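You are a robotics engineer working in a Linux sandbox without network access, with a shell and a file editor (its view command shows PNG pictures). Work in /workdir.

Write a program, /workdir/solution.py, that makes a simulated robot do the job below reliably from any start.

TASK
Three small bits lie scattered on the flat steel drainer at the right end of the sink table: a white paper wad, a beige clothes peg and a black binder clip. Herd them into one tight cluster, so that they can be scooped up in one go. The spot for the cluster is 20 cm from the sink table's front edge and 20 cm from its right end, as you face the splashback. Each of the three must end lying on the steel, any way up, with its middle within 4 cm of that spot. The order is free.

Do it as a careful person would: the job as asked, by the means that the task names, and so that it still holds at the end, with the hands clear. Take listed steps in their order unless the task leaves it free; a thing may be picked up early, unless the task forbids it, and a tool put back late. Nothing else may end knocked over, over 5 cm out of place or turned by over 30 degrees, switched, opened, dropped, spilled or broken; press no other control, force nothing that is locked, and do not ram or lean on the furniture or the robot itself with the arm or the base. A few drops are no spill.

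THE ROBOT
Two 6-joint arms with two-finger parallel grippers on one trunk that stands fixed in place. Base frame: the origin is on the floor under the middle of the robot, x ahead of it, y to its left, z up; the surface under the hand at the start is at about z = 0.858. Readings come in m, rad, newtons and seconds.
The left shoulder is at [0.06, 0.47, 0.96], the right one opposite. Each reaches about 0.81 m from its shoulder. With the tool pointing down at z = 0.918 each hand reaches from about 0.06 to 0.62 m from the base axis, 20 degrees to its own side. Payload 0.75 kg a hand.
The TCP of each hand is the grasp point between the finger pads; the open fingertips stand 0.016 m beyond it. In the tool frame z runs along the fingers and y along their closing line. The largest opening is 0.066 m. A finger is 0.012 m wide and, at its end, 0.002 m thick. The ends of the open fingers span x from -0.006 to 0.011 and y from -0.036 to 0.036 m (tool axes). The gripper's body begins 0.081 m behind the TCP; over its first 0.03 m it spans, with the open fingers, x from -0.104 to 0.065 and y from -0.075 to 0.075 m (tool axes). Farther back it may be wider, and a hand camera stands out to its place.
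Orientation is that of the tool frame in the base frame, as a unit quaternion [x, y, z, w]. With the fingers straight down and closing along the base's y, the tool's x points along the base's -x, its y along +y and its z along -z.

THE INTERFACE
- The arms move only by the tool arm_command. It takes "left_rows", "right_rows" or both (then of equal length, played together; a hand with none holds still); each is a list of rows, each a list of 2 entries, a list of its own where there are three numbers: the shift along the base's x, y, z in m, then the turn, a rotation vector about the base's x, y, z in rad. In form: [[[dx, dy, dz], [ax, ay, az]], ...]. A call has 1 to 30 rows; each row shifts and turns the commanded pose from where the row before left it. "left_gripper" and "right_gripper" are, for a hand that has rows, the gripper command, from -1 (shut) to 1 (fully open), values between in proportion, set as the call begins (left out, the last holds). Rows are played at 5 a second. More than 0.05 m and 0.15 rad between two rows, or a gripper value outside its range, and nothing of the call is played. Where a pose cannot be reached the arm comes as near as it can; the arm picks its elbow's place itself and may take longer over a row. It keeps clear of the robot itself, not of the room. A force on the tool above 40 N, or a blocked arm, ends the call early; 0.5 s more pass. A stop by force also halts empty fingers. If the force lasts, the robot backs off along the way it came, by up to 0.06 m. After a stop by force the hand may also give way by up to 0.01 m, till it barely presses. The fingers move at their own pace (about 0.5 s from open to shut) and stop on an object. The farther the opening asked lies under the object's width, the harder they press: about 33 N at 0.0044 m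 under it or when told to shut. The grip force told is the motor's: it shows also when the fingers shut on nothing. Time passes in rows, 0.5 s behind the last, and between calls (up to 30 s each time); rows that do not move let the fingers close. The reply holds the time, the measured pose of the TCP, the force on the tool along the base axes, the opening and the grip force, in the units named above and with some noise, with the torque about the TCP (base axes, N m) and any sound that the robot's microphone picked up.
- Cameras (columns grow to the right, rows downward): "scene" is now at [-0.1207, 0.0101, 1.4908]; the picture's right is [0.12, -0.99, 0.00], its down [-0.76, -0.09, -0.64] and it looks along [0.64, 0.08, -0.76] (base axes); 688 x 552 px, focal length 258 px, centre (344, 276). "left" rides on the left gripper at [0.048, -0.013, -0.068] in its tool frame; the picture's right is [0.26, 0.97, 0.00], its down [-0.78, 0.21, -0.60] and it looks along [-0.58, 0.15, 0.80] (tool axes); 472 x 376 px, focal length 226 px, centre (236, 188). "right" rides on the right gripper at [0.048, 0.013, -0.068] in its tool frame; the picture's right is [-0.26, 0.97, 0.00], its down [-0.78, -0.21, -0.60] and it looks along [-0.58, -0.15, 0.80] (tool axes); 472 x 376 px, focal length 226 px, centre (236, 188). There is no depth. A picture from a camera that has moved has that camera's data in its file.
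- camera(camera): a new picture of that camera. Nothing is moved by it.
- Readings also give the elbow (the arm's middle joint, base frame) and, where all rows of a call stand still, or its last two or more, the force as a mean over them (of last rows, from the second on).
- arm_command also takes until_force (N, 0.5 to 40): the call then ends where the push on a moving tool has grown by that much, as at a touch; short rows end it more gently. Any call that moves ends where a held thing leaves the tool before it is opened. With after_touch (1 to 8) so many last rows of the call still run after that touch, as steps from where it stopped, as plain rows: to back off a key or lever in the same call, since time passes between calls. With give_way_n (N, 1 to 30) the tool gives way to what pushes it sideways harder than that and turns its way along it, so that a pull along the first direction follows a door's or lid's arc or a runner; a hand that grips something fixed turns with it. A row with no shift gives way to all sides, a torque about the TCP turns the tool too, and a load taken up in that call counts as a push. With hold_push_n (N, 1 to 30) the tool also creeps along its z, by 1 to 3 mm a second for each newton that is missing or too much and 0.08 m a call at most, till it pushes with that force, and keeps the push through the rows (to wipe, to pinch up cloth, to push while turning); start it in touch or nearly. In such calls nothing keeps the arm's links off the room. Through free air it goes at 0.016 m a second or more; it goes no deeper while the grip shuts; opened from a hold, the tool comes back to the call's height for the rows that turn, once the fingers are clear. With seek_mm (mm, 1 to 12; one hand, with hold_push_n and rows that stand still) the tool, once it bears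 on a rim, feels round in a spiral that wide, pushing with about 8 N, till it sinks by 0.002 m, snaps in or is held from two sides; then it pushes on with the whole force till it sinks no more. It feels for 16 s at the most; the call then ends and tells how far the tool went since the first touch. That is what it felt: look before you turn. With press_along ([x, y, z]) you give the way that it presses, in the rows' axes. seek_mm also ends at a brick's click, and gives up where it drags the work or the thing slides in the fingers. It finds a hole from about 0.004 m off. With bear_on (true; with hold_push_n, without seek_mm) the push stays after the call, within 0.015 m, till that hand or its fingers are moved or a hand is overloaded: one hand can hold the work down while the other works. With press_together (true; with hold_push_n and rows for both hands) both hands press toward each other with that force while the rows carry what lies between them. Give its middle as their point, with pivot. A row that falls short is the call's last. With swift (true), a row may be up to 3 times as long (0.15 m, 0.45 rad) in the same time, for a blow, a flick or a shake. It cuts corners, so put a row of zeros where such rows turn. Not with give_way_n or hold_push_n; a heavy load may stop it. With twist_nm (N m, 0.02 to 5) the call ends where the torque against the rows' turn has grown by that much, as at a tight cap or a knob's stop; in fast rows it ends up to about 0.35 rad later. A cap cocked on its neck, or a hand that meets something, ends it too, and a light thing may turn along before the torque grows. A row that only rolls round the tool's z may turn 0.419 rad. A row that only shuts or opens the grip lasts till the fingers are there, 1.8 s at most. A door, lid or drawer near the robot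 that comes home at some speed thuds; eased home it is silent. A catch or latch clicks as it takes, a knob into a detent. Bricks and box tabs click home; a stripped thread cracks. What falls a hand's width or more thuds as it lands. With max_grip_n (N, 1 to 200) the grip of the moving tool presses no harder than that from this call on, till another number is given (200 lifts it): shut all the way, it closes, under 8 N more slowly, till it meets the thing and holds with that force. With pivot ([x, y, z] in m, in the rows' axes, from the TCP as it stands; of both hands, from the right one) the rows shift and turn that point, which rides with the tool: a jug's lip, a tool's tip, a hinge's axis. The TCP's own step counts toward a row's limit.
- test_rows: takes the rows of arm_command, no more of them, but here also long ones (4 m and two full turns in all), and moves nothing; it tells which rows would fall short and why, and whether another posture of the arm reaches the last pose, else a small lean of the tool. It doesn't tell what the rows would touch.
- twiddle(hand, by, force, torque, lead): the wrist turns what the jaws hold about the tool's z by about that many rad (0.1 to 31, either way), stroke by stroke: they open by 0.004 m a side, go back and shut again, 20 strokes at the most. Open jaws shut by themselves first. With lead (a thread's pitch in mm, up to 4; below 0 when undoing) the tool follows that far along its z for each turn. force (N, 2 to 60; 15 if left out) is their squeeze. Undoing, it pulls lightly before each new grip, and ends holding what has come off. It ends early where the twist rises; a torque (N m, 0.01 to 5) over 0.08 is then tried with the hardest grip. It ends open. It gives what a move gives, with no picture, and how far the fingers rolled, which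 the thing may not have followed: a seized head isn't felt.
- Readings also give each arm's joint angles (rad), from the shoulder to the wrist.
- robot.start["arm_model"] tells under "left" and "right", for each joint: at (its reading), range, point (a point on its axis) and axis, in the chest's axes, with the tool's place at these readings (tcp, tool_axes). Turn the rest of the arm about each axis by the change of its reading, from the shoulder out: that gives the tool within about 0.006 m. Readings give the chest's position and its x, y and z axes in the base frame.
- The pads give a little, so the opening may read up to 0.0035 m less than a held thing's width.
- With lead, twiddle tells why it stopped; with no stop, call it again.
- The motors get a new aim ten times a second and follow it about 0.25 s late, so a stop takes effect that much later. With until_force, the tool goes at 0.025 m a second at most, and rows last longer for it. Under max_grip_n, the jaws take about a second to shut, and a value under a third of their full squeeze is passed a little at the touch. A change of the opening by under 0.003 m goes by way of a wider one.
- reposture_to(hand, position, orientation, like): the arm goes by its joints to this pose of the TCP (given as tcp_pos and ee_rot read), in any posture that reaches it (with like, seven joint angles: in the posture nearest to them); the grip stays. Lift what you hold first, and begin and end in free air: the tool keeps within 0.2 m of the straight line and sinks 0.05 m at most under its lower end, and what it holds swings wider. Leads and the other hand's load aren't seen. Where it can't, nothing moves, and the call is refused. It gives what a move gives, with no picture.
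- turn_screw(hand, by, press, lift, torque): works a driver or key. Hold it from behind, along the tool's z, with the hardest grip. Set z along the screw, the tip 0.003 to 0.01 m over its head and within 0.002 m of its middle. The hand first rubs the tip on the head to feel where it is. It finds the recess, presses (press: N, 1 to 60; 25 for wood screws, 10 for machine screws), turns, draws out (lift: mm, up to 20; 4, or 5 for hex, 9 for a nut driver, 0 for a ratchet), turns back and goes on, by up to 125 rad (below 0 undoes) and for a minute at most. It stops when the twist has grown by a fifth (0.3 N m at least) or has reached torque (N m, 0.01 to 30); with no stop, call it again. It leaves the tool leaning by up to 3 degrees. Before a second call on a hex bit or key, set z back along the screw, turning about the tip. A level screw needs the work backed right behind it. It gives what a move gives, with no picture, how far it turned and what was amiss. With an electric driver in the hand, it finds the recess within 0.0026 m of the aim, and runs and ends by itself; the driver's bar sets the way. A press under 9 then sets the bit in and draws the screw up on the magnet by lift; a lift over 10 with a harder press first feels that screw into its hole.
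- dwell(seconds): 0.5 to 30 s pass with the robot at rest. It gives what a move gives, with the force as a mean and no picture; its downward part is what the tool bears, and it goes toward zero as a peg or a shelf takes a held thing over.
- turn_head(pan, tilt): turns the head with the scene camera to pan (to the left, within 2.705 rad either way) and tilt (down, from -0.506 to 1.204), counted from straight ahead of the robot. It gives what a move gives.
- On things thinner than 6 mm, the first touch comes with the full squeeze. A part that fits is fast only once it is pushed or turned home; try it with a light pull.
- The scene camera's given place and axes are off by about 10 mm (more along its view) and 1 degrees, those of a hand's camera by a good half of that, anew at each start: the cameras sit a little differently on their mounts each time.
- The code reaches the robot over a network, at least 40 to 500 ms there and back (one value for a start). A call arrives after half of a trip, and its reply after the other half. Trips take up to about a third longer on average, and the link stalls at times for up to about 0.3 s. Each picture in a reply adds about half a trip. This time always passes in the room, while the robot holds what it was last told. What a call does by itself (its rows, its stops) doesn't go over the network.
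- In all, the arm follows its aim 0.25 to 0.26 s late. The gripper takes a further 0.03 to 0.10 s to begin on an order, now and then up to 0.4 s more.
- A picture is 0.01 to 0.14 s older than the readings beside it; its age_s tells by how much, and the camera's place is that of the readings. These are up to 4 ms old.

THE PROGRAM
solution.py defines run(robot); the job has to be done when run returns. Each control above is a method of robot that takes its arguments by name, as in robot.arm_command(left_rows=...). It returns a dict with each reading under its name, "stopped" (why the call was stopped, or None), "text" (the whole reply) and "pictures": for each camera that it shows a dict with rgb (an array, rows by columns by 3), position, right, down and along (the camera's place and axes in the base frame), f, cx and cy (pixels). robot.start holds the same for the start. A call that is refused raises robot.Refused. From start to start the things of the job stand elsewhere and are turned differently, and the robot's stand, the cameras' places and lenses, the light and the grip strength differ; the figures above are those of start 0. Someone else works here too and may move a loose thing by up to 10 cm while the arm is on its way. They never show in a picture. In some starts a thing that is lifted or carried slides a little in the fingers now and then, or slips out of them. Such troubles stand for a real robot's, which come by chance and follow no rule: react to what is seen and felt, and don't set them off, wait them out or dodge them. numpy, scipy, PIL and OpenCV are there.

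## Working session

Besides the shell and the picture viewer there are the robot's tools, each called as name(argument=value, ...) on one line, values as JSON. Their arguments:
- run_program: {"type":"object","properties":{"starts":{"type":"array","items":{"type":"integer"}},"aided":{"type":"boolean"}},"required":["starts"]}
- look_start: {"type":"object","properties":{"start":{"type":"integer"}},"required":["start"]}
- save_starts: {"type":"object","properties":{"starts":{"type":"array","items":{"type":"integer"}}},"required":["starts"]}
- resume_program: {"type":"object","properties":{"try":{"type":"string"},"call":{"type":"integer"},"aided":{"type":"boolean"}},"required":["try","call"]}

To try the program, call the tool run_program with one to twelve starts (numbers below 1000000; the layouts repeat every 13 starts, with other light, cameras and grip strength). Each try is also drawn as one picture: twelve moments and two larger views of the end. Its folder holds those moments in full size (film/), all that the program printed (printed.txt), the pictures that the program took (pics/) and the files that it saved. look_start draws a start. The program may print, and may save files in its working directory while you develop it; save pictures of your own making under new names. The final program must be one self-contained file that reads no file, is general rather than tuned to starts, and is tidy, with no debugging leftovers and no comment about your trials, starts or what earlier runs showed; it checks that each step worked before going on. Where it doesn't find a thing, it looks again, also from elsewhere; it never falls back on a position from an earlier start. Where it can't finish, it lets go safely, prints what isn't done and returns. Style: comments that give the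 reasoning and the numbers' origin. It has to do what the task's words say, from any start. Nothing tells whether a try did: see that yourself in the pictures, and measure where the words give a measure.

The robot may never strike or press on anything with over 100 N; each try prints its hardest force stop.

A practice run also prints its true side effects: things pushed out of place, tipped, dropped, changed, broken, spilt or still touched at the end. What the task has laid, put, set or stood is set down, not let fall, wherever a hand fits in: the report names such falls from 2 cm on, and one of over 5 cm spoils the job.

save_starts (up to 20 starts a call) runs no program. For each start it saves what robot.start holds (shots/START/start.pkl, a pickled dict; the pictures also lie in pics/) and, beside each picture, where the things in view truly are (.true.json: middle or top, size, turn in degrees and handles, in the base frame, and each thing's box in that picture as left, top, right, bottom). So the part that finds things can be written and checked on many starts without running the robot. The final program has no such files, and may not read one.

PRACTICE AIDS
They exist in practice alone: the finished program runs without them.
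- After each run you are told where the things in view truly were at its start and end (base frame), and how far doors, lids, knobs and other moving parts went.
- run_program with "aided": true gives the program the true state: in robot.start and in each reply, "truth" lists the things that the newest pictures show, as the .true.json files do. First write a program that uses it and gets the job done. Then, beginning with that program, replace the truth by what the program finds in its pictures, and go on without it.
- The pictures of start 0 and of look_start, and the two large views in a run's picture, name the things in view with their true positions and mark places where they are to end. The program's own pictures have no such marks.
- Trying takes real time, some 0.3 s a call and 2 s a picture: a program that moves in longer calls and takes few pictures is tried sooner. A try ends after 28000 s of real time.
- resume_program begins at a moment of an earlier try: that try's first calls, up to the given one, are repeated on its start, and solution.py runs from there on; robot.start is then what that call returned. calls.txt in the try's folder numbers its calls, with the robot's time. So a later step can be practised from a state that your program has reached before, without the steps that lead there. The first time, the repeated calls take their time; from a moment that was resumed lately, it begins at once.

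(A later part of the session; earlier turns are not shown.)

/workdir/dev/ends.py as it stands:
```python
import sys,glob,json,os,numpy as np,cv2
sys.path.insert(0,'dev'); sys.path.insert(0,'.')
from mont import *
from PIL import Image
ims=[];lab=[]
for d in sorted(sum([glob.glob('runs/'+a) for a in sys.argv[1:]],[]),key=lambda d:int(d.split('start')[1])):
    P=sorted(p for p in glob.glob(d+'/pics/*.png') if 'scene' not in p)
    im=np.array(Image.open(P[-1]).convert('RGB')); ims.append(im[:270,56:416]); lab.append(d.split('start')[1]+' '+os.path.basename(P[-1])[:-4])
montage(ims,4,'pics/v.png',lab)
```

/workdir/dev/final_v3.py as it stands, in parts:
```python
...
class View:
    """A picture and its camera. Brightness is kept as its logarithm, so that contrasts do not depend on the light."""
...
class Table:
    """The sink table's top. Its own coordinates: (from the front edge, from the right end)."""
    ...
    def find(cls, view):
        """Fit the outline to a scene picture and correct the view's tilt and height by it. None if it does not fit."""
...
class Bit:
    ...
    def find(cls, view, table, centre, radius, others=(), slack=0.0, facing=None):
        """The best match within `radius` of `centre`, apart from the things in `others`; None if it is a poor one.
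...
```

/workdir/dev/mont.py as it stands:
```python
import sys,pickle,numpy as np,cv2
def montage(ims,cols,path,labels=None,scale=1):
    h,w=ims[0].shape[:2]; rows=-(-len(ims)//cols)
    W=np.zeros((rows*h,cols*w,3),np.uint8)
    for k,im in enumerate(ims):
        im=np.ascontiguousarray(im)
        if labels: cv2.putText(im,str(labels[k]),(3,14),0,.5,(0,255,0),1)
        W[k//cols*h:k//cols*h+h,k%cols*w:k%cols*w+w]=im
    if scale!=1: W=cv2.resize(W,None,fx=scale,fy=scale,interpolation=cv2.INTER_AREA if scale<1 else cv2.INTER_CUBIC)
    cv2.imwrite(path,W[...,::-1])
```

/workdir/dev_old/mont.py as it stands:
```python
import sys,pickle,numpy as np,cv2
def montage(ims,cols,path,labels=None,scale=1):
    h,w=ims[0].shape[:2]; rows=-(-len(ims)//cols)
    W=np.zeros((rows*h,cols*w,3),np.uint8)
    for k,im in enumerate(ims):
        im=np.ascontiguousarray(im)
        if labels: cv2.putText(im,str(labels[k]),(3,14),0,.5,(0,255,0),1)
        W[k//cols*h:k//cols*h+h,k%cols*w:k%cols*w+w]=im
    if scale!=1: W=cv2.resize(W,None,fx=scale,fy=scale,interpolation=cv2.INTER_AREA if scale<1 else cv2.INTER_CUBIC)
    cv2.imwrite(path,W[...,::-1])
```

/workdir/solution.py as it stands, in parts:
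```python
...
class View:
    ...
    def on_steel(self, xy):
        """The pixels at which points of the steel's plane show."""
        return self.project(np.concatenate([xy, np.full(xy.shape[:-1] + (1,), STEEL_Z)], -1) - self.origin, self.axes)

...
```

View /workdir/pics/v.png

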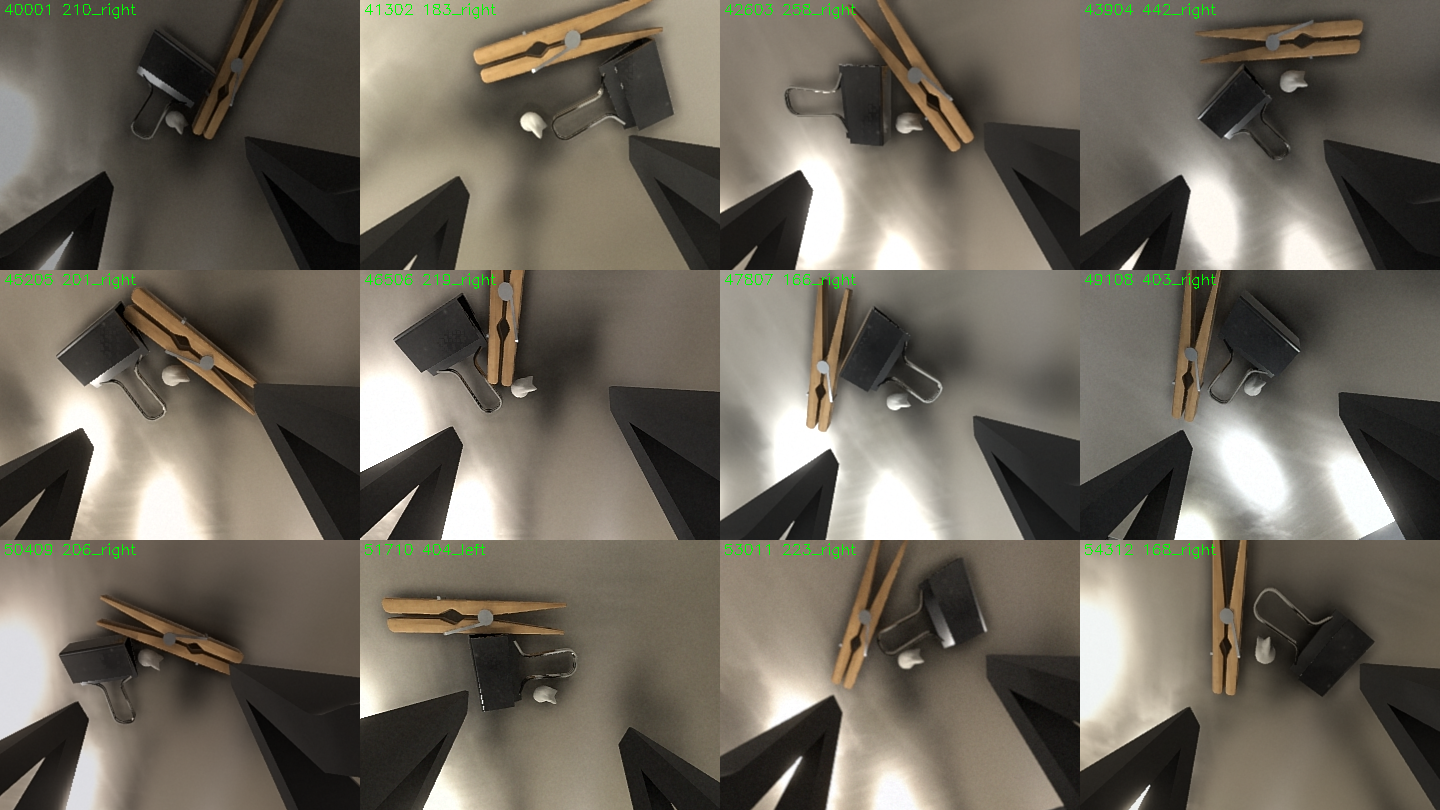

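```bash
cd /workdir && cat > dev/t31.py <<'E'
"""Wad's end position from the last hand picture, anchored on the true end positions of peg and clip."""
import sys,glob,json,numpy as np
sys.path.insert(0,'.')
from PIL import Image
import importlib.util
sp=importlib.util.spec_from_file_location('S','dev/final_v3.py'); S=importlib.util.module_from_spec(sp); sys.modules['S']=S; sp.loader.exec_module(S)
def measure(d,top,peg,clip):
    p=sorted(q for q in glob.glob(d+'/pics/*.png') if 'scene' not in q)[-1]
    j=json.load(open(p[:-4]+'.json')); 
    return p,j
if __name__=='__main__':
    print(measure('runs/025_start45205',0,0,0))
E
python dev/t31.py; tail -12 runs/025_start45205/calls.txt | cut -c1-160
```

```text
('runs/025_start45205/pics/201_right.png', {'position': [0.4255, -0.0407, 0.976], 'right': [-0.2575, -0.9631, -0.0781], 'down': [-0.7727, 0.1568, 0.615], 'along': [-0.5801, 0.2188, -0.7846], 'f': 225.7, 'cx': 236.0, 'cy': 188.0, 'age_s': 0.028})
158 352.6 s arm_command
159 355.0 s arm_command
160 357.2 s arm_command
161 359.7 s arm_command
162 361.6 s arm_command
163 363.6 s arm_command
164 365.2 s arm_command
165 365.5 s camera
166 368.4 s arm_command
167 374.6 s arm_command
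168 375.9 s turn_head
169 376.2 s camera
```

run_program(starts=[55613,56914,58215,59516,60817,62118,63419,64720,66021,67322,68623,69924])

```text
start 55613: the program ran to its end; ended at 329 s after 170 calls; force stops 0; side effects: none; picture: runs/026_start55613/film.png
truly, at the start (base frame, m): paper wad middle [0.307, -0.042, 0.862], turned -108.0 degrees; drainer top [0.59, -0.02, 0.858], turned -90.0 degrees; clothes peg middle [0.478, 0.155, 0.863], turned -175.0 degrees; binder clip middle [0.382, 0.172, 0.866], turned 74.0 degrees
truly, at the end (base frame, m): paper wad middle [0.434, -0.032, 0.862], turned -125.0 degrees; drainer top [0.59, -0.02, 0.858], turned -90.0 degrees; clothes peg middle [0.454, -0.039, 0.863], turned -159.0 degrees; binder clip middle [0.441, -0.007, 0.866], turned 77.0 degrees
truly, parts that move: roller brush turns from 0 (shut) to 360 (open) degrees: 0 at the start, 0 to 0 on the way, 0 at the end
Done: the clothes peg lies 1.1 cm from the spot.
Done: the binder clip lies 2.7 cm from the spot.
Done: the paper wad lies 2.5 cm from the spot.

start 56914: the program ran to its end; ended at 381 s after 181 calls; force stops 0; side effects: none; picture: runs/026_start56914/film.png
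truly, at the start (base frame, m): drainer top [0.54, -0.02, 0.858], turned -90.0 degrees; clothes peg middle [0.426, 0.067, 0.863], turned 160.0 degrees; binder clip middle [0.231, 0.218, 0.866], turned 31.0 degrees; roller brush middle [0.435, 0.429, 0.712], turned to 0.0 degrees (shut 0.0, open 360.0)
truly, at the end (base frame, m): drainer top [0.54, -0.02, 0.858], turned -90.0 degrees; clothes peg middle [0.409, -0.047, 0.863], turned -176.0 degrees; binder clip middle [0.408, -0.013, 0.866], turned 0.0 degrees; roller brush middle [0.435, 0.429, 0.712], turned to 0.0 degrees (shut 0.0, open 360.0)
truly, parts that move: roller brush turns from 0 (shut) to 360 (open) degrees: 0 at the start, 0 to 0 on the way, 0 at the end
Done: the clothes peg lies 2.0 cm from the spot.
Done: the binder clip lies 1.5 cm from the spot.
Done: the paper wad lies 1.8 cm from the spot.

start 58215: the program ran to its end; ended at 351 s after 183 calls; force stops 0; side effects: none; picture: runs/026_start58215/film.png
truly, at the start (base frame, m): paper wad middle [0.257, -0.042, 0.862], turned -108.0 degrees; drainer top [0.54, -0.02, 0.858], turned -90.0 degrees; clothes peg middle [0.539, 0.104, 0.863], turned 156.0 degrees; binder clip middle [0.318, 0.081, 0.866], turned 46.0 degrees; roller brush middle [0.435, 0.429, 0.712], turned to 0.0 degrees (shut 0.0, open 360.0)
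truly, at the end (base frame, m): paper wad middle [0.384, -0.041, 0.862], turned -65.0 degrees; drainer top [0.54, -0.02, 0.858], turned -90.0 degrees; clothes peg middle [0.406, -0.004, 0.864], turned 141.0 degrees; binder clip middle [0.395, -0.028, 0.866], turned 63.0 degrees; roller brush middle [0.435, 0.429, 0.712], turned to 0.0 degrees (shut 0.0, open 360.0)
truly, parts that move: roller brush turns from 0 (shut) to 360 (open) degrees: 0 at the start, 0 to 0 on the way, 0 at the end
Done: the clothes peg lies 2.4 cm from the spot.
Done: the binder clip lies 0.9 cm from the spot.
Done: the paper wad lies 2.0 cm from the spot.

start 59516: the program ran to its end; ended at 340 s after 174 calls; force stops 0; side effects: none; picture: runs/026_start59516/film.png
truly, at the start (base frame, m): paper wad middle [0.307, -0.042, 0.862], turned -108.0 degrees; drainer top [0.59, -0.02, 0.858], turned -90.0 degrees; clothes peg middle [0.516, 0.095, 0.863], turned 137.0 degrees; binder clip middle [0.271, 0.13, 0.866], turned 27.0 degrees
truly, at the end (base frame, m): drainer top [0.59, -0.02, 0.858], turned -90.0 degrees; clothes peg middle [0.469, -0.042, 0.863], turned 172.0 degrees; binder clip middle [0.457, -0.001, 0.866], turned 9.0 degrees; roller brush middle [0.485, 0.429, 0.712], turned to 0.0 degrees (shut 0.0, open 360.0)
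truly, parts that move: roller brush turns from 0 (shut) to 360 (open) degrees: 0 at the start, 0 to 0 on the way, 0 at the end
Done: the clothes peg lies 2.1 cm from the spot.
Done: the binder clip lies 2.5 cm from the spot.
Done: the paper wad lies 2.0 cm from the spot.

start 60817: the program ran to its end; ended at 483 s after 236 calls; force stops 0; side effects: none; picture: runs/026_start60817/film.png
truly, at the start (base frame, m): drainer top [0.54, -0.02, 0.858], turned -90.0 degrees; clothes peg middle [0.448, 0.125, 0.863], turned 96.0 degrees; binder clip middle [0.271, 0.134, 0.866], turned 101.0 degrees; roller brush middle [0.435, 0.429, 0.712], turned to 0.0 degrees (shut 0.0, open 360.0)
truly, at the end (base frame, m): paper wad middle [0.385, -0.034, 0.862], turned -93.0 degrees; drainer top [0.54, -0.02, 0.858], turned -90.0 degrees; clothes peg middle [0.403, -0.051, 0.863], turned -93.0 degrees; binder clip middle [0.393, -0.006, 0.866], turned 118.0 degrees; roller brush middle [0.435, 0.429, 0.712], turned to 0.0 degrees (shut 0.0, open 360.0)
truly, parts that move: roller brush turns from 0 (shut) to 360 (open) degrees: 0 at the start, 0 to 0 on the way, 0 at the end
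Done: the clothes peg lies 2.4 cm from the spot.
Done: the binder clip lies 2.2 cm from the spot.
Done: the paper wad lies 1.7 cm from the spot.

start 62118: the program ran to its end; ended at 366 s after 194 calls; force stops 0; side effects: none; picture: runs/026_start62118/film.png
truly, at the start (base frame, m): drainer top [0.54, -0.02, 0.858], turned -90.0 degrees; clothes peg middle [0.423, 0.138, 0.863], turned -81.0 degrees; binder clip middle [0.327, 0.11, 0.866], turned 105.0 degrees; roller brush middle [0.435, 0.429, 0.712], turned to 0.0 degrees (shut 0.0, open 360.0)
truly, at the end (base frame, m): paper wad middle [0.382, -0.019, 0.862], turned -109.0 degrees; drainer top [0.54, -0.02, 0.858], turned -90.0 degrees; clothes peg middle [0.391, -0.028, 0.863], turned 45.0 degrees; binder clip middle [0.414, -0.037, 0.866], turned 112.0 degrees; roller brush middle [0.435, 0.429, 0.712], turned to 0.0 degrees (shut 0.0, open 360.0)
truly, parts that move: roller brush turns from 0 (shut) to 360 (open) degrees: 0 at the start, 0 to 0 on the way, 0 at the end
Done: the clothes peg lies 0.9 cm from the spot.
Done: the binder clip lies 1.5 cm from the spot.
Done: the paper wad lies 2.1 cm from the spot.

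start 63419: the program ran to its end; ended at 590 s after 241 calls; force stops 0; side effects: none; picture: runs/026_start63419/film.png
truly, at the start (base frame, m): paper wad middle [0.257, -0.042, 0.862], turned -108.0 degrees; drainer top [0.54, -0.02, 0.858], turned -90.0 degrees; clothes peg middle [0.493, 0.088, 0.863], turned 152.0 degrees; binder clip middle [0.243, 0.089, 0.866], turned 125.0 degrees
truly, at the end (base frame, m): paper wad middle [0.395, -0.036, 0.862], turned -59.0 degrees; drainer top [0.54, -0.02, 0.858], turned -90.0 degrees; clothes peg middle [0.426, -0.031, 0.863], turned 160.0 degrees; binder clip middle [0.393, -0.006, 0.866], turned 133.0 degrees; roller brush middle [0.435, 0.429, 0.712], turned to 0.0 degrees (shut 0.0, open 360.0)
truly, parts that move: roller brush turns from 0 (shut) to 360 (open) degrees: 0 at the start, 0 to 0 on the way, 0 at the end
Done: the clothes peg lies 2.4 cm from the spot.
Done: the binder clip lies 2.6 cm from the spot.
Done: the paper wad lies 1.0 cm from the spot.

start 64720: the program ran to its end; ended at 311 s after 165 calls; force stops 0; side effects: none; picture: runs/026_start64720/film.png
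truly, at the start (base frame, m): drainer top [0.54, -0.02, 0.858], turned -90.0 degrees; clothes peg middle [0.468, 0.157, 0.863], turned 110.0 degrees; binder clip middle [0.317, 0.049, 0.866], turned 120.0 degrees
truly, at the end (base frame, m): paper wad middle [0.388, -0.035, 0.862], turned -92.0 degrees; drainer top [0.54, -0.02, 0.858], turned -90.0 degrees; clothes peg middle [0.399, -0.004, 0.863], turned 179.0 degrees; binder clip middle [0.409, -0.04, 0.866], turned 167.0 degrees; roller brush middle [0.435, 0.429, 0.712], turned to 0.0 degrees (shut 0.0, open 360.0)
truly, parts that move: roller brush turns from 0 (shut) to 360 (open) degrees: 0 at the start, 0 to 0 on the way, 0 at the end
Done: the clothes peg lies 2.0 cm from the spot.
Done: the binder clip lies 1.5 cm from the spot.
Done: the paper wad lies 1.7 cm from the spot.

start 66021: the program ran to its end; ended at 661 s after 354 calls; force stops 0; side effects: none; picture: runs/026_start66021/film.png
truly, at the start (base frame, m): drainer top [0.54, -0.07, 0.858], turned -90.0 degrees; clothes peg middle [0.299, 0.113, 0.863], turned 134.0 degrees; binder clip middle [0.227, 0.134, 0.866], turned -36.0 degrees
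truly, at the end (base frame, m): drainer top [0.54, -0.07, 0.858], turned -90.0 degrees; clothes peg middle [0.409, -0.085, 0.863], turned 171.0 degrees; binder clip middle [0.399, -0.05, 0.866], turned -9.0 degrees; roller brush middle [0.435, 0.379, 0.712], turned to 0.0 degrees (shut 0.0, open 360.0)
truly, parts that move: roller brush turns from 0 (shut) to 360 (open) degrees: 0 at the start, 0 to 0 on the way, 0 at the end
Done: the clothes peg lies 1.1 cm from the spot.
Done: the binder clip lies 2.8 cm from the spot.
Done: the paper wad lies 1.6 cm from the spot.

start 67322: the program ran to its end; ended at 332 s after 172 calls; force stops 0; side effects: none; picture: runs/026_start67322/film.png
truly, at the start (base frame, m): paper wad middle [0.257, -0.042, 0.862], turned -108.0 degrees; drainer top [0.54, -0.02, 0.858], turned -90.0 degrees; clothes peg middle [0.311, 0.017, 0.863], turned -162.0 degrees; binder clip middle [0.228, 0.154, 0.866], turned 94.0 degrees; roller brush middle [0.435, 0.429, 0.712], turned to 0.0 degrees (shut 0.0, open 360.0)
truly, at the end (base frame, m): paper wad middle [0.399, -0.004, 0.862], turned -108.0 degrees; drainer top [0.54, -0.02, 0.858], turned -90.0 degrees; clothes peg middle [0.417, -0.035, 0.863], turned -139.0 degrees; binder clip middle [0.389, -0.015, 0.866], turned 41.0 degrees; roller brush middle [0.435, 0.429, 0.712], turned to 0.0 degrees (shut 0.0, open 360.0)
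truly, parts that move: roller brush turns from 0 (shut) to 360 (open) degrees: 0 at the start, 0 to 0 on the way, 0 at the end
Done: the clothes peg lies 1.7 cm from the spot.
Done: the binder clip lies 1.9 cm from the spot.
Done: the paper wad lies 2.5 cm from the spot.

start 68623: the program ran to its end; ended at 481 s after 258 calls; force stops 0; side effects: none; picture: runs/026_start68623/film.png
truly, at the start (base frame, m): paper wad middle [0.307, 0.008, 0.862], turned -108.0 degrees; drainer top [0.59, 0.03, 0.858], turned -90.0 degrees; clothes peg middle [0.523, 0.105, 0.863], turned 52.0 degrees; binder clip middle [0.39, 0.1, 0.866], turned -104.0 degrees; roller brush middle [0.485, 0.479, 0.712], turned to 0.0 degrees (shut 0.0, open 360.0)
truly, at the end (base frame, m): paper wad middle [0.431, 0.017, 0.862], turned -131.0 degrees; drainer top [0.59, 0.03, 0.858], turned -90.0 degrees; clothes peg middle [0.474, 0.018, 0.863], turned 0.0 degrees; binder clip middle [0.449, 0.039, 0.866], turned -107.0 degrees
truly, parts that move: roller brush turns from 0 (shut) to 360 (open) degrees: 0 at the start, 0 to 0 on the way, 0 at the end
Done: the clothes peg lies 2.3 cm from the spot.
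Done: the binder clip lies 1.7 cm from the spot.
Done: the paper wad lies 2.4 cm from the spot.

start 69924: the program ran to its end; ended at 500 s after 252 calls; force stops 0; side effects: none; picture: runs/026_start69924/film.png
truly, at the start (base frame, m): paper wad middle [0.257, -0.042, 0.862], turned -108.0 degrees; drainer top [0.54, -0.02, 0.858], turned -90.0 degrees; clothes peg middle [0.456, 0.159, 0.863], turned 136.0 degrees; binder clip middle [0.332, 0.15, 0.866], turned 24.0 degrees
truly, at the end (base frame, m): drainer top [0.54, -0.02, 0.858], turned -90.0 degrees; clothes peg middle [0.422, -0.046, 0.863], turned 170.0 degrees; binder clip middle [0.407, -0.007, 0.866], turned -2.0 degrees; roller brush middle [0.435, 0.429, 0.712], turned to 0.0 degrees (shut 0.0, open 360.0)
truly, parts that move: roller brush turns from 0 (shut) to 360 (open) degrees: 0 at the start, 0 to 0 on the way, 0 at the end
Done: the clothes peg lies 2.7 cm from the spot.
Done: the binder clip lies 2.0 cm from the spot.
Done: the paper wad lies 1.9 cm from the spot.
```

```bash
cd /workdir && grep -l "afresh\|Stopped\|Not done" runs/026_*/printed.txt; cat > dev/t31.py <<'E'
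"""End distances from the true places; the wad also from the last hand picture, anchored on the true peg and clip."""
import sys,glob,json,numpy as np
from PIL import Image
import importlib.util
sp=importlib.util.spec_from_file_location('S','dev/final_v3.py'); S=importlib.util.module_from_spec(sp); sys.modules['S']=S; sp.loader.exec_module(S)
E={ # top, peg, clip, wad
40001:((.54,-.02),(.413,-.04),(.391,-.008),(.379,-.02)),41302:((.54,-.02),(.42,-.012),(.421,-.044),(.389,-.035)),
42603:((.59,-.02),(.453,-.049),(.453,-.009),(.434,-.041)),43904:((.54,-.02),(.407,-.044),(.38,-.015),(.387,-.044)),
45205:((.54,-.02),(.394,-.04),(.392,-.003),None),46506:((.54,-.02),(.429,-.029),(.4,-.007),(.389,-.036)),
47807:((.54,-.02),(.41,-.003),(.397,-.039),(.379,-.034)),49108:((.54,-.07),(.418,-.074),(.397,-.084),(.383,-.08)),
50409:((.54,-.02),(.417,-.046),(.384,-.018),(.403,-.037)),51710:((.59,.03),(.472,.039),(.45,.02),(.433,.009)),
53011:((.54,-.02),(.405,-.014),(.392,-.041),None),54312:((.54,-.07),(.403,-.051),(.405,-.086),None),
55613:((.59,-.02),(.454,-.039),(.441,-.007),(.434,-.032)),56914:((.54,-.02),(.409,-.047),(.408,-.013),None),
58215:((.54,-.02),(.406,-.004),(.395,-.028),(.384,-.041)),59516:((.59,-.02),(.469,-.042),(.457,-.001),None),
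60817:((.54,-.02),(.403,-.051),(.393,-.006),(.385,-.034)),62118:((.54,-.02),(.391,-.028),(.414,-.037),(.382,-.019)),
63419:((.54,-.02),(.426,-.031),(.393,-.006),(.395,-.036)),64720:((.54,-.02),(.399,-.004),(.409,-.04),(.388,-.035)),
66021:((.54,-.07),(.409,-.085),(.399,-.05),None),67322:((.54,-.02),(.417,-.035),(.389,-.015),(.399,-.004)),
68623:((.59,.03),(.474,.018),(.449,.039),(.431,.017)),69924:((.54,-.02),(.422,-.046),(.407,-.007),None)}
for s,(top,peg,clip,wad) in E.items():
    d=glob.glob(f'runs/02[56]_start{s}')[0]; goal=np.array(top)-[.14,.01]
    p=sorted(q for q in glob.glob(d+'/pics/*.png') if 'scene' not in q)[-1]
    j=json.load(open(p[:-4]+'.json')); j['rgb']=np.array(Image.open(p).convert('RGB')); v=S.View(j)
    T=S.Table(goal-.2,0.0); found=[]
    for k in S.KINDS: found.append(k.find(v,T,goal,.055,[f for f in found if f]))
    P,C,W=found
    off=np.mean([np.array(t)-b.middle for t,b in((peg,P),(clip,C)) if b],0)
    w=W.xy+off if W else None
    D=lambda x:'  - ' if x is None else f'{np.linalg.norm(np.array(x)-goal)*100:4.1f}'
    print(s,'peg',D(peg),'clip',D(clip),'wad true',D(wad),'wad from picture',D(w), '' if wad is None or w is None else f'(method error {np.linalg.norm(w-wad)*1000:.0f} mm)')
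E
python dev/t31.py; python dev/ends.py '026_*'
```

```text
40001 peg  1.6 clip  2.4 wad true  2.3 wad from picture  2.3 (method error 3 mm)
41302 peg  2.7 clip  2.5 wad true  1.2 wad from picture  1.1 (method error 3 mm)
42603 peg  1.9 clip  2.1 wad true  1.9 wad from picture  1.7 (method error 3 mm)
43904 peg  1.6 clip  2.5 wad true  1.9 wad from picture  1.8 (method error 2 mm)
45205 peg  1.2 clip  2.8 wad true   -  wad from picture  1.6 
46506 peg  2.9 clip  2.3 wad true  1.3 wad from picture  0.9 (method error 4 mm)
47807 peg  2.9 clip  0.9 wad true  2.1 wad from picture  1.8 (method error 5 mm)
49108 peg  1.9 clip  0.5 wad true  1.7 wad from picture  1.6 (method error 2 mm)
50409 peg  2.3 clip  2.0 wad true  0.8 wad from picture  0.6 (method error 3 mm)
51710 peg  2.9 clip  0.0 wad true  2.0 wad from picture  1.9 (method error 2 mm)
53011 peg  1.7 clip  1.4 wad true   -  wad from picture  1.9 
54312 peg  2.9 clip  0.8 wad true   -  wad from picture  1.2 
55613 peg  1.0 clip  2.5 wad true  1.6 wad from picture  1.3 (method error 4 mm)
56914 peg  1.9 clip  1.9 wad true   -  wad from picture  1.6 
58215 peg  2.7 clip  0.5 wad true  1.9 wad from picture  2.1 (method error 4 mm)
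59516 peg  2.2 clip  3.0 wad true   -  wad from picture  3.3 
60817 peg  2.1 clip  2.5 wad true  1.6 wad from picture  1.2 (method error 5 mm)
62118 peg  0.9 clip  1.6 wad true  2.1 wad from picture  2.0 (method error 8 mm)
63419 peg  2.6 clip  2.5 wad true  0.8 wad from picture  0.4 (method error 6 mm)
64720 peg  2.6 clip  1.3 wad true  1.3 wad from picture  1.1 (method error 4 mm)
66021 peg  1.0 clip  3.0 wad true   -  wad from picture   -  
67322 peg  1.8 clip  1.9 wad true  2.6 wad from picture  2.9 (method error 4 mm)
68623 peg  2.4 clip  1.9 wad true  1.9 wad from picture  1.9 (method error 0 mm)
69924 peg  2.7 clip  2.4 wad true   -  wad from picture  1.6 
```

View /workdir/runs/026_start58215/film.png

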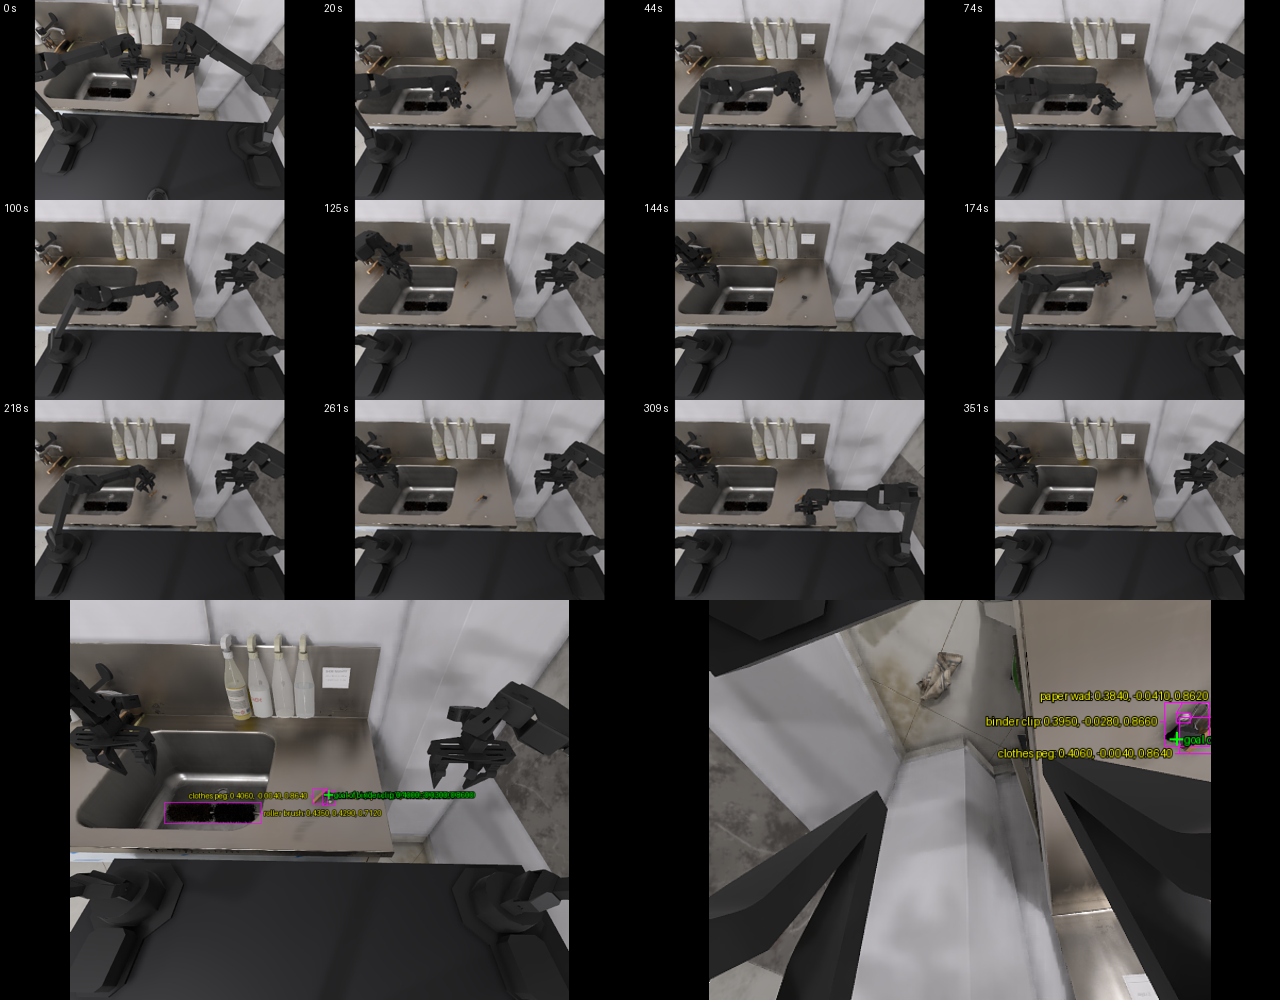

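View /workdir/pics/v.png

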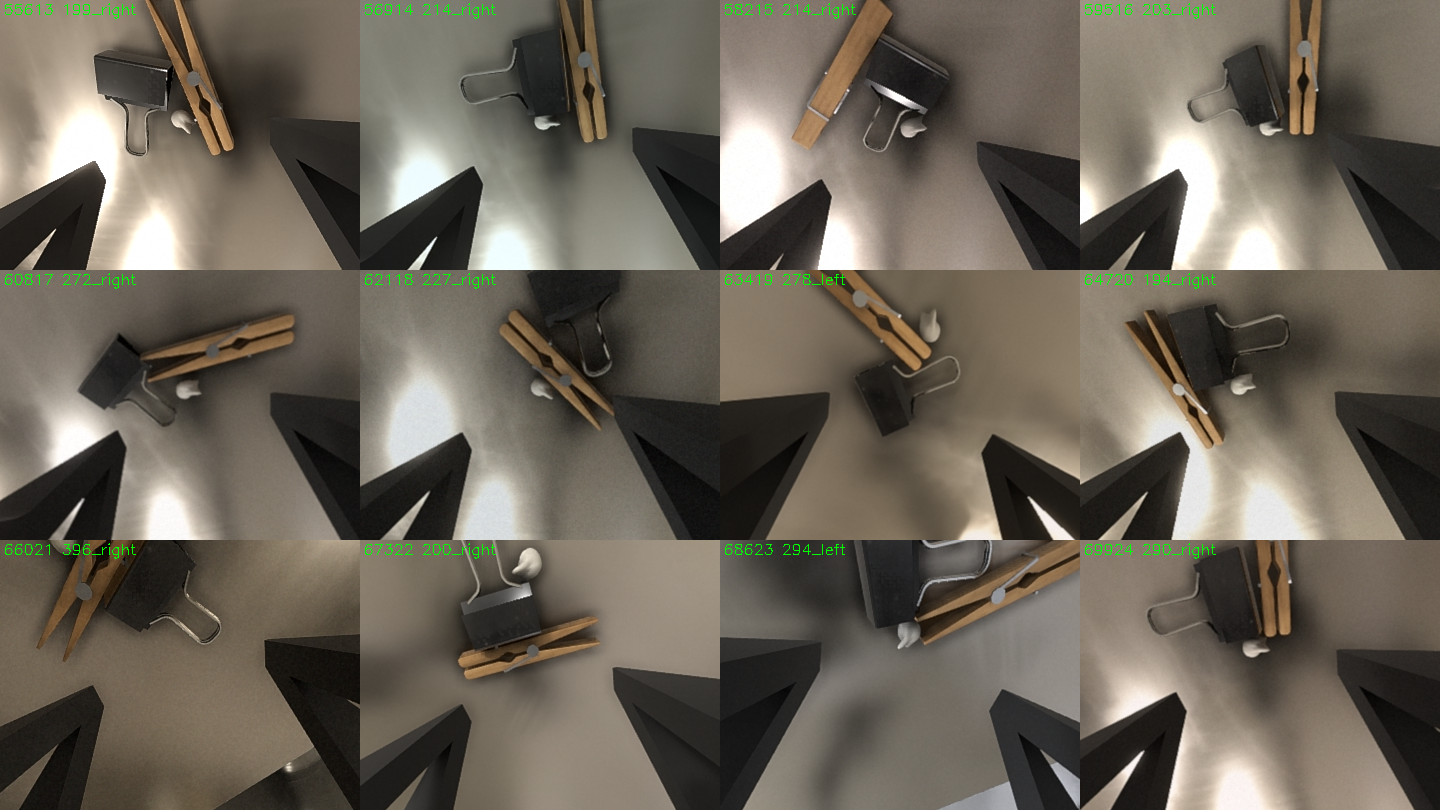

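```bash
cd /workdir && ls runs/026_start66021/pics/*.png | tail -14; python - <<'E'
import sys,glob,json,os,numpy as np,cv2
sys.path.insert(0,'dev'); sys.path.insert(0,'.')
from mont import *
from PIL import Image
import solution as S
ims=[];lab=[]
for s,goal,n in ((66021,(.40,-.08),6),(59516,(.45,-.03),2)):
    P=sorted(glob.glob(f'runs/026_start{s}/pics/*.png'))
    for p in P[-n:]:
        im=np.array(Image.open(p).convert('RGB'))
        if 'scene' in p:
            j=json.load(open(p[:-4]+'.json')); j['rgb']=im; v=S.View(j); c=v.on_steel(np.array([goal]))[0].round().astype(int)
            im=cv2.resize(im[c[1]-24:c[1]+23,c[0]-30:c[0]+29],(472,376),interpolation=cv2.INTER_CUBIC)
        ims.append(im); lab.append(f'{s} '+os.path.basename(p)[:-4])
montage(ims,4,'pics/v2.png',lab)
E
```

```text
runs/026_start66021/pics/318_scene.png
runs/026_start66021/pics/321_right.png
runs/026_start66021/pics/328_right.png
runs/026_start66021/pics/338_right.png
runs/026_start66021/pics/345_right.png
runs/026_start66021/pics/354_right.png
runs/026_start66021/pics/364_right.png
runs/026_start66021/pics/371_right.png
runs/026_start66021/pics/375_right.png
runs/026_start66021/pics/379_scene.png
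runs/026_start66021/pics/382_right.png
runs/026_start66021/pics/389_right.png
runs/026_start66021/pics/396_right.png
runs/026_start66021/pics/401_scene.png
```

View /workdir/pics/v2.png

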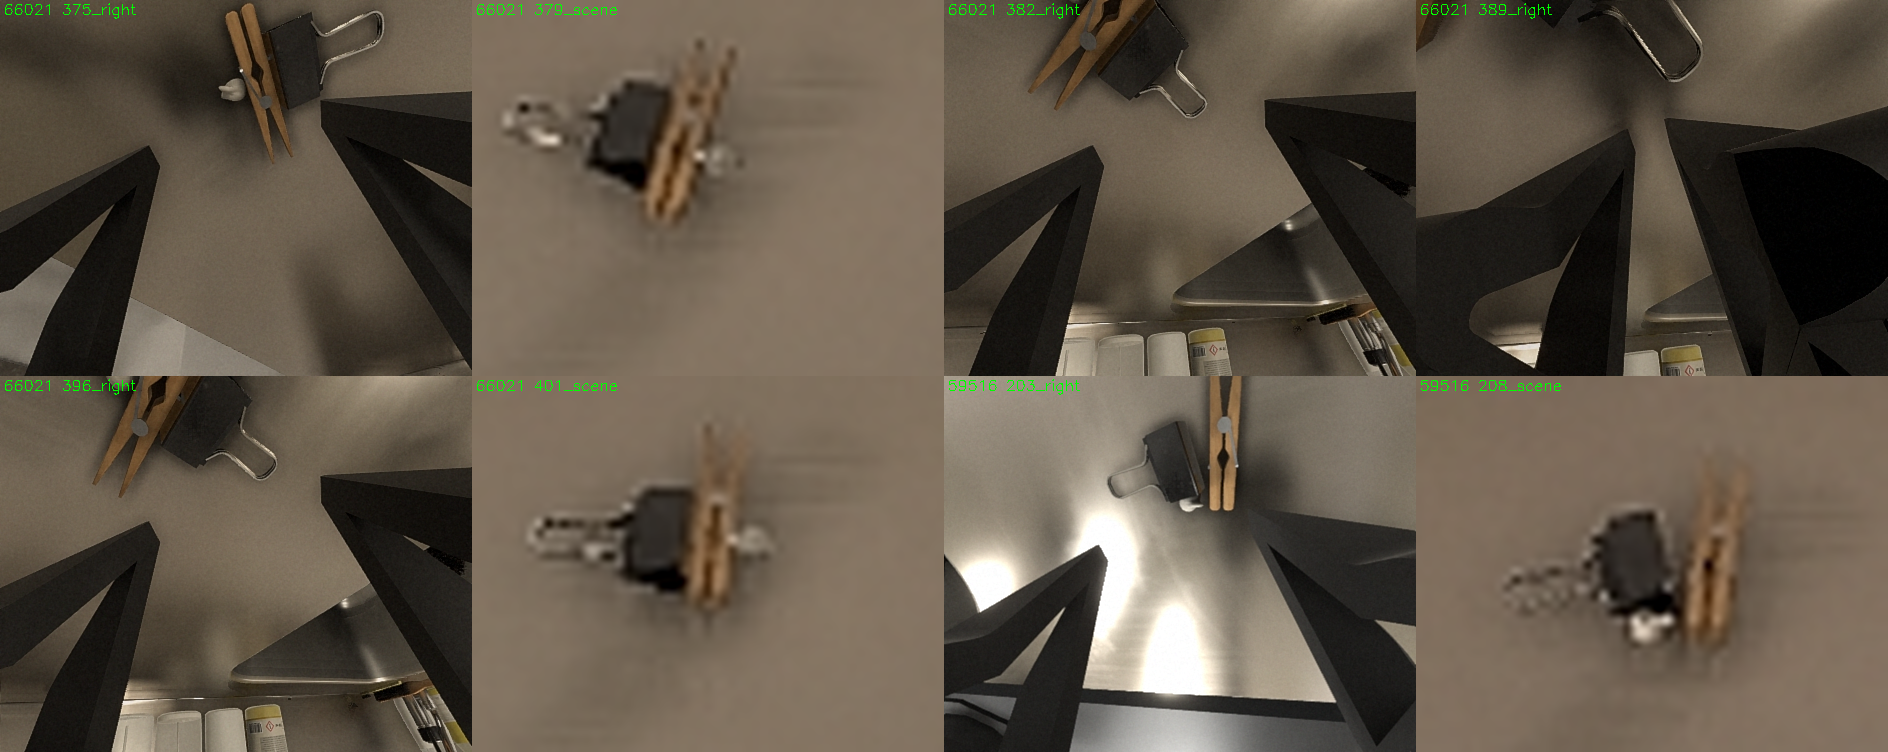

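```bash
cd /workdir && python - <<'E'
import sys,glob,json,numpy as np
sys.path.insert(0,'.')
from PIL import Image
import solution as S
for s,goal,peg,clip in ((66021,(.40,-.08),(.409,-.085),(.399,-.05)),(59516,(.45,-.03),(.469,-.042),(.457,-.001))):
    p=sorted(glob.glob(f'runs/026_start{s}/pics/*scene.png'))[-1]
    j=json.load(open(p[:-4]+'.json')); j['rgb']=np.array(Image.open(p).convert('RGB')); v=S.View(j)
    T=S.Table.find(v); F=[]
    for k in S.KINDS: F.append(k.find(v,T,T.spot,.06,[f for f in F if f]))
    P,C,W=F
    offs=[np.array(t)-b.middle for t,b in((peg,P),(clip,C))]
    print(s,'wad from spot, anchored on peg / on clip (cm):',[round(np.linalg.norm(W.xy+o-goal)*100,1) for o in offs], 'score',round(float(W.score),2))
E
cmp solution.py dev/final_v3.py && cmp solution.py runs/026_start69924/solution.py && echo "solution.py is the tried file"; grep -niE "start [0-9]|trial|earlier run|debug|truth|aided" solution.py
```

```text
66021 wad from spot, anchored on peg / on clip (cm): [np.float64(1.5), np.float64(1.4)] score 0.52
59516 wad from spot, anchored on peg / on clip (cm): [np.float64(1.8), np.float64(1.5)] score 0.85
solution.py is the tried file
```

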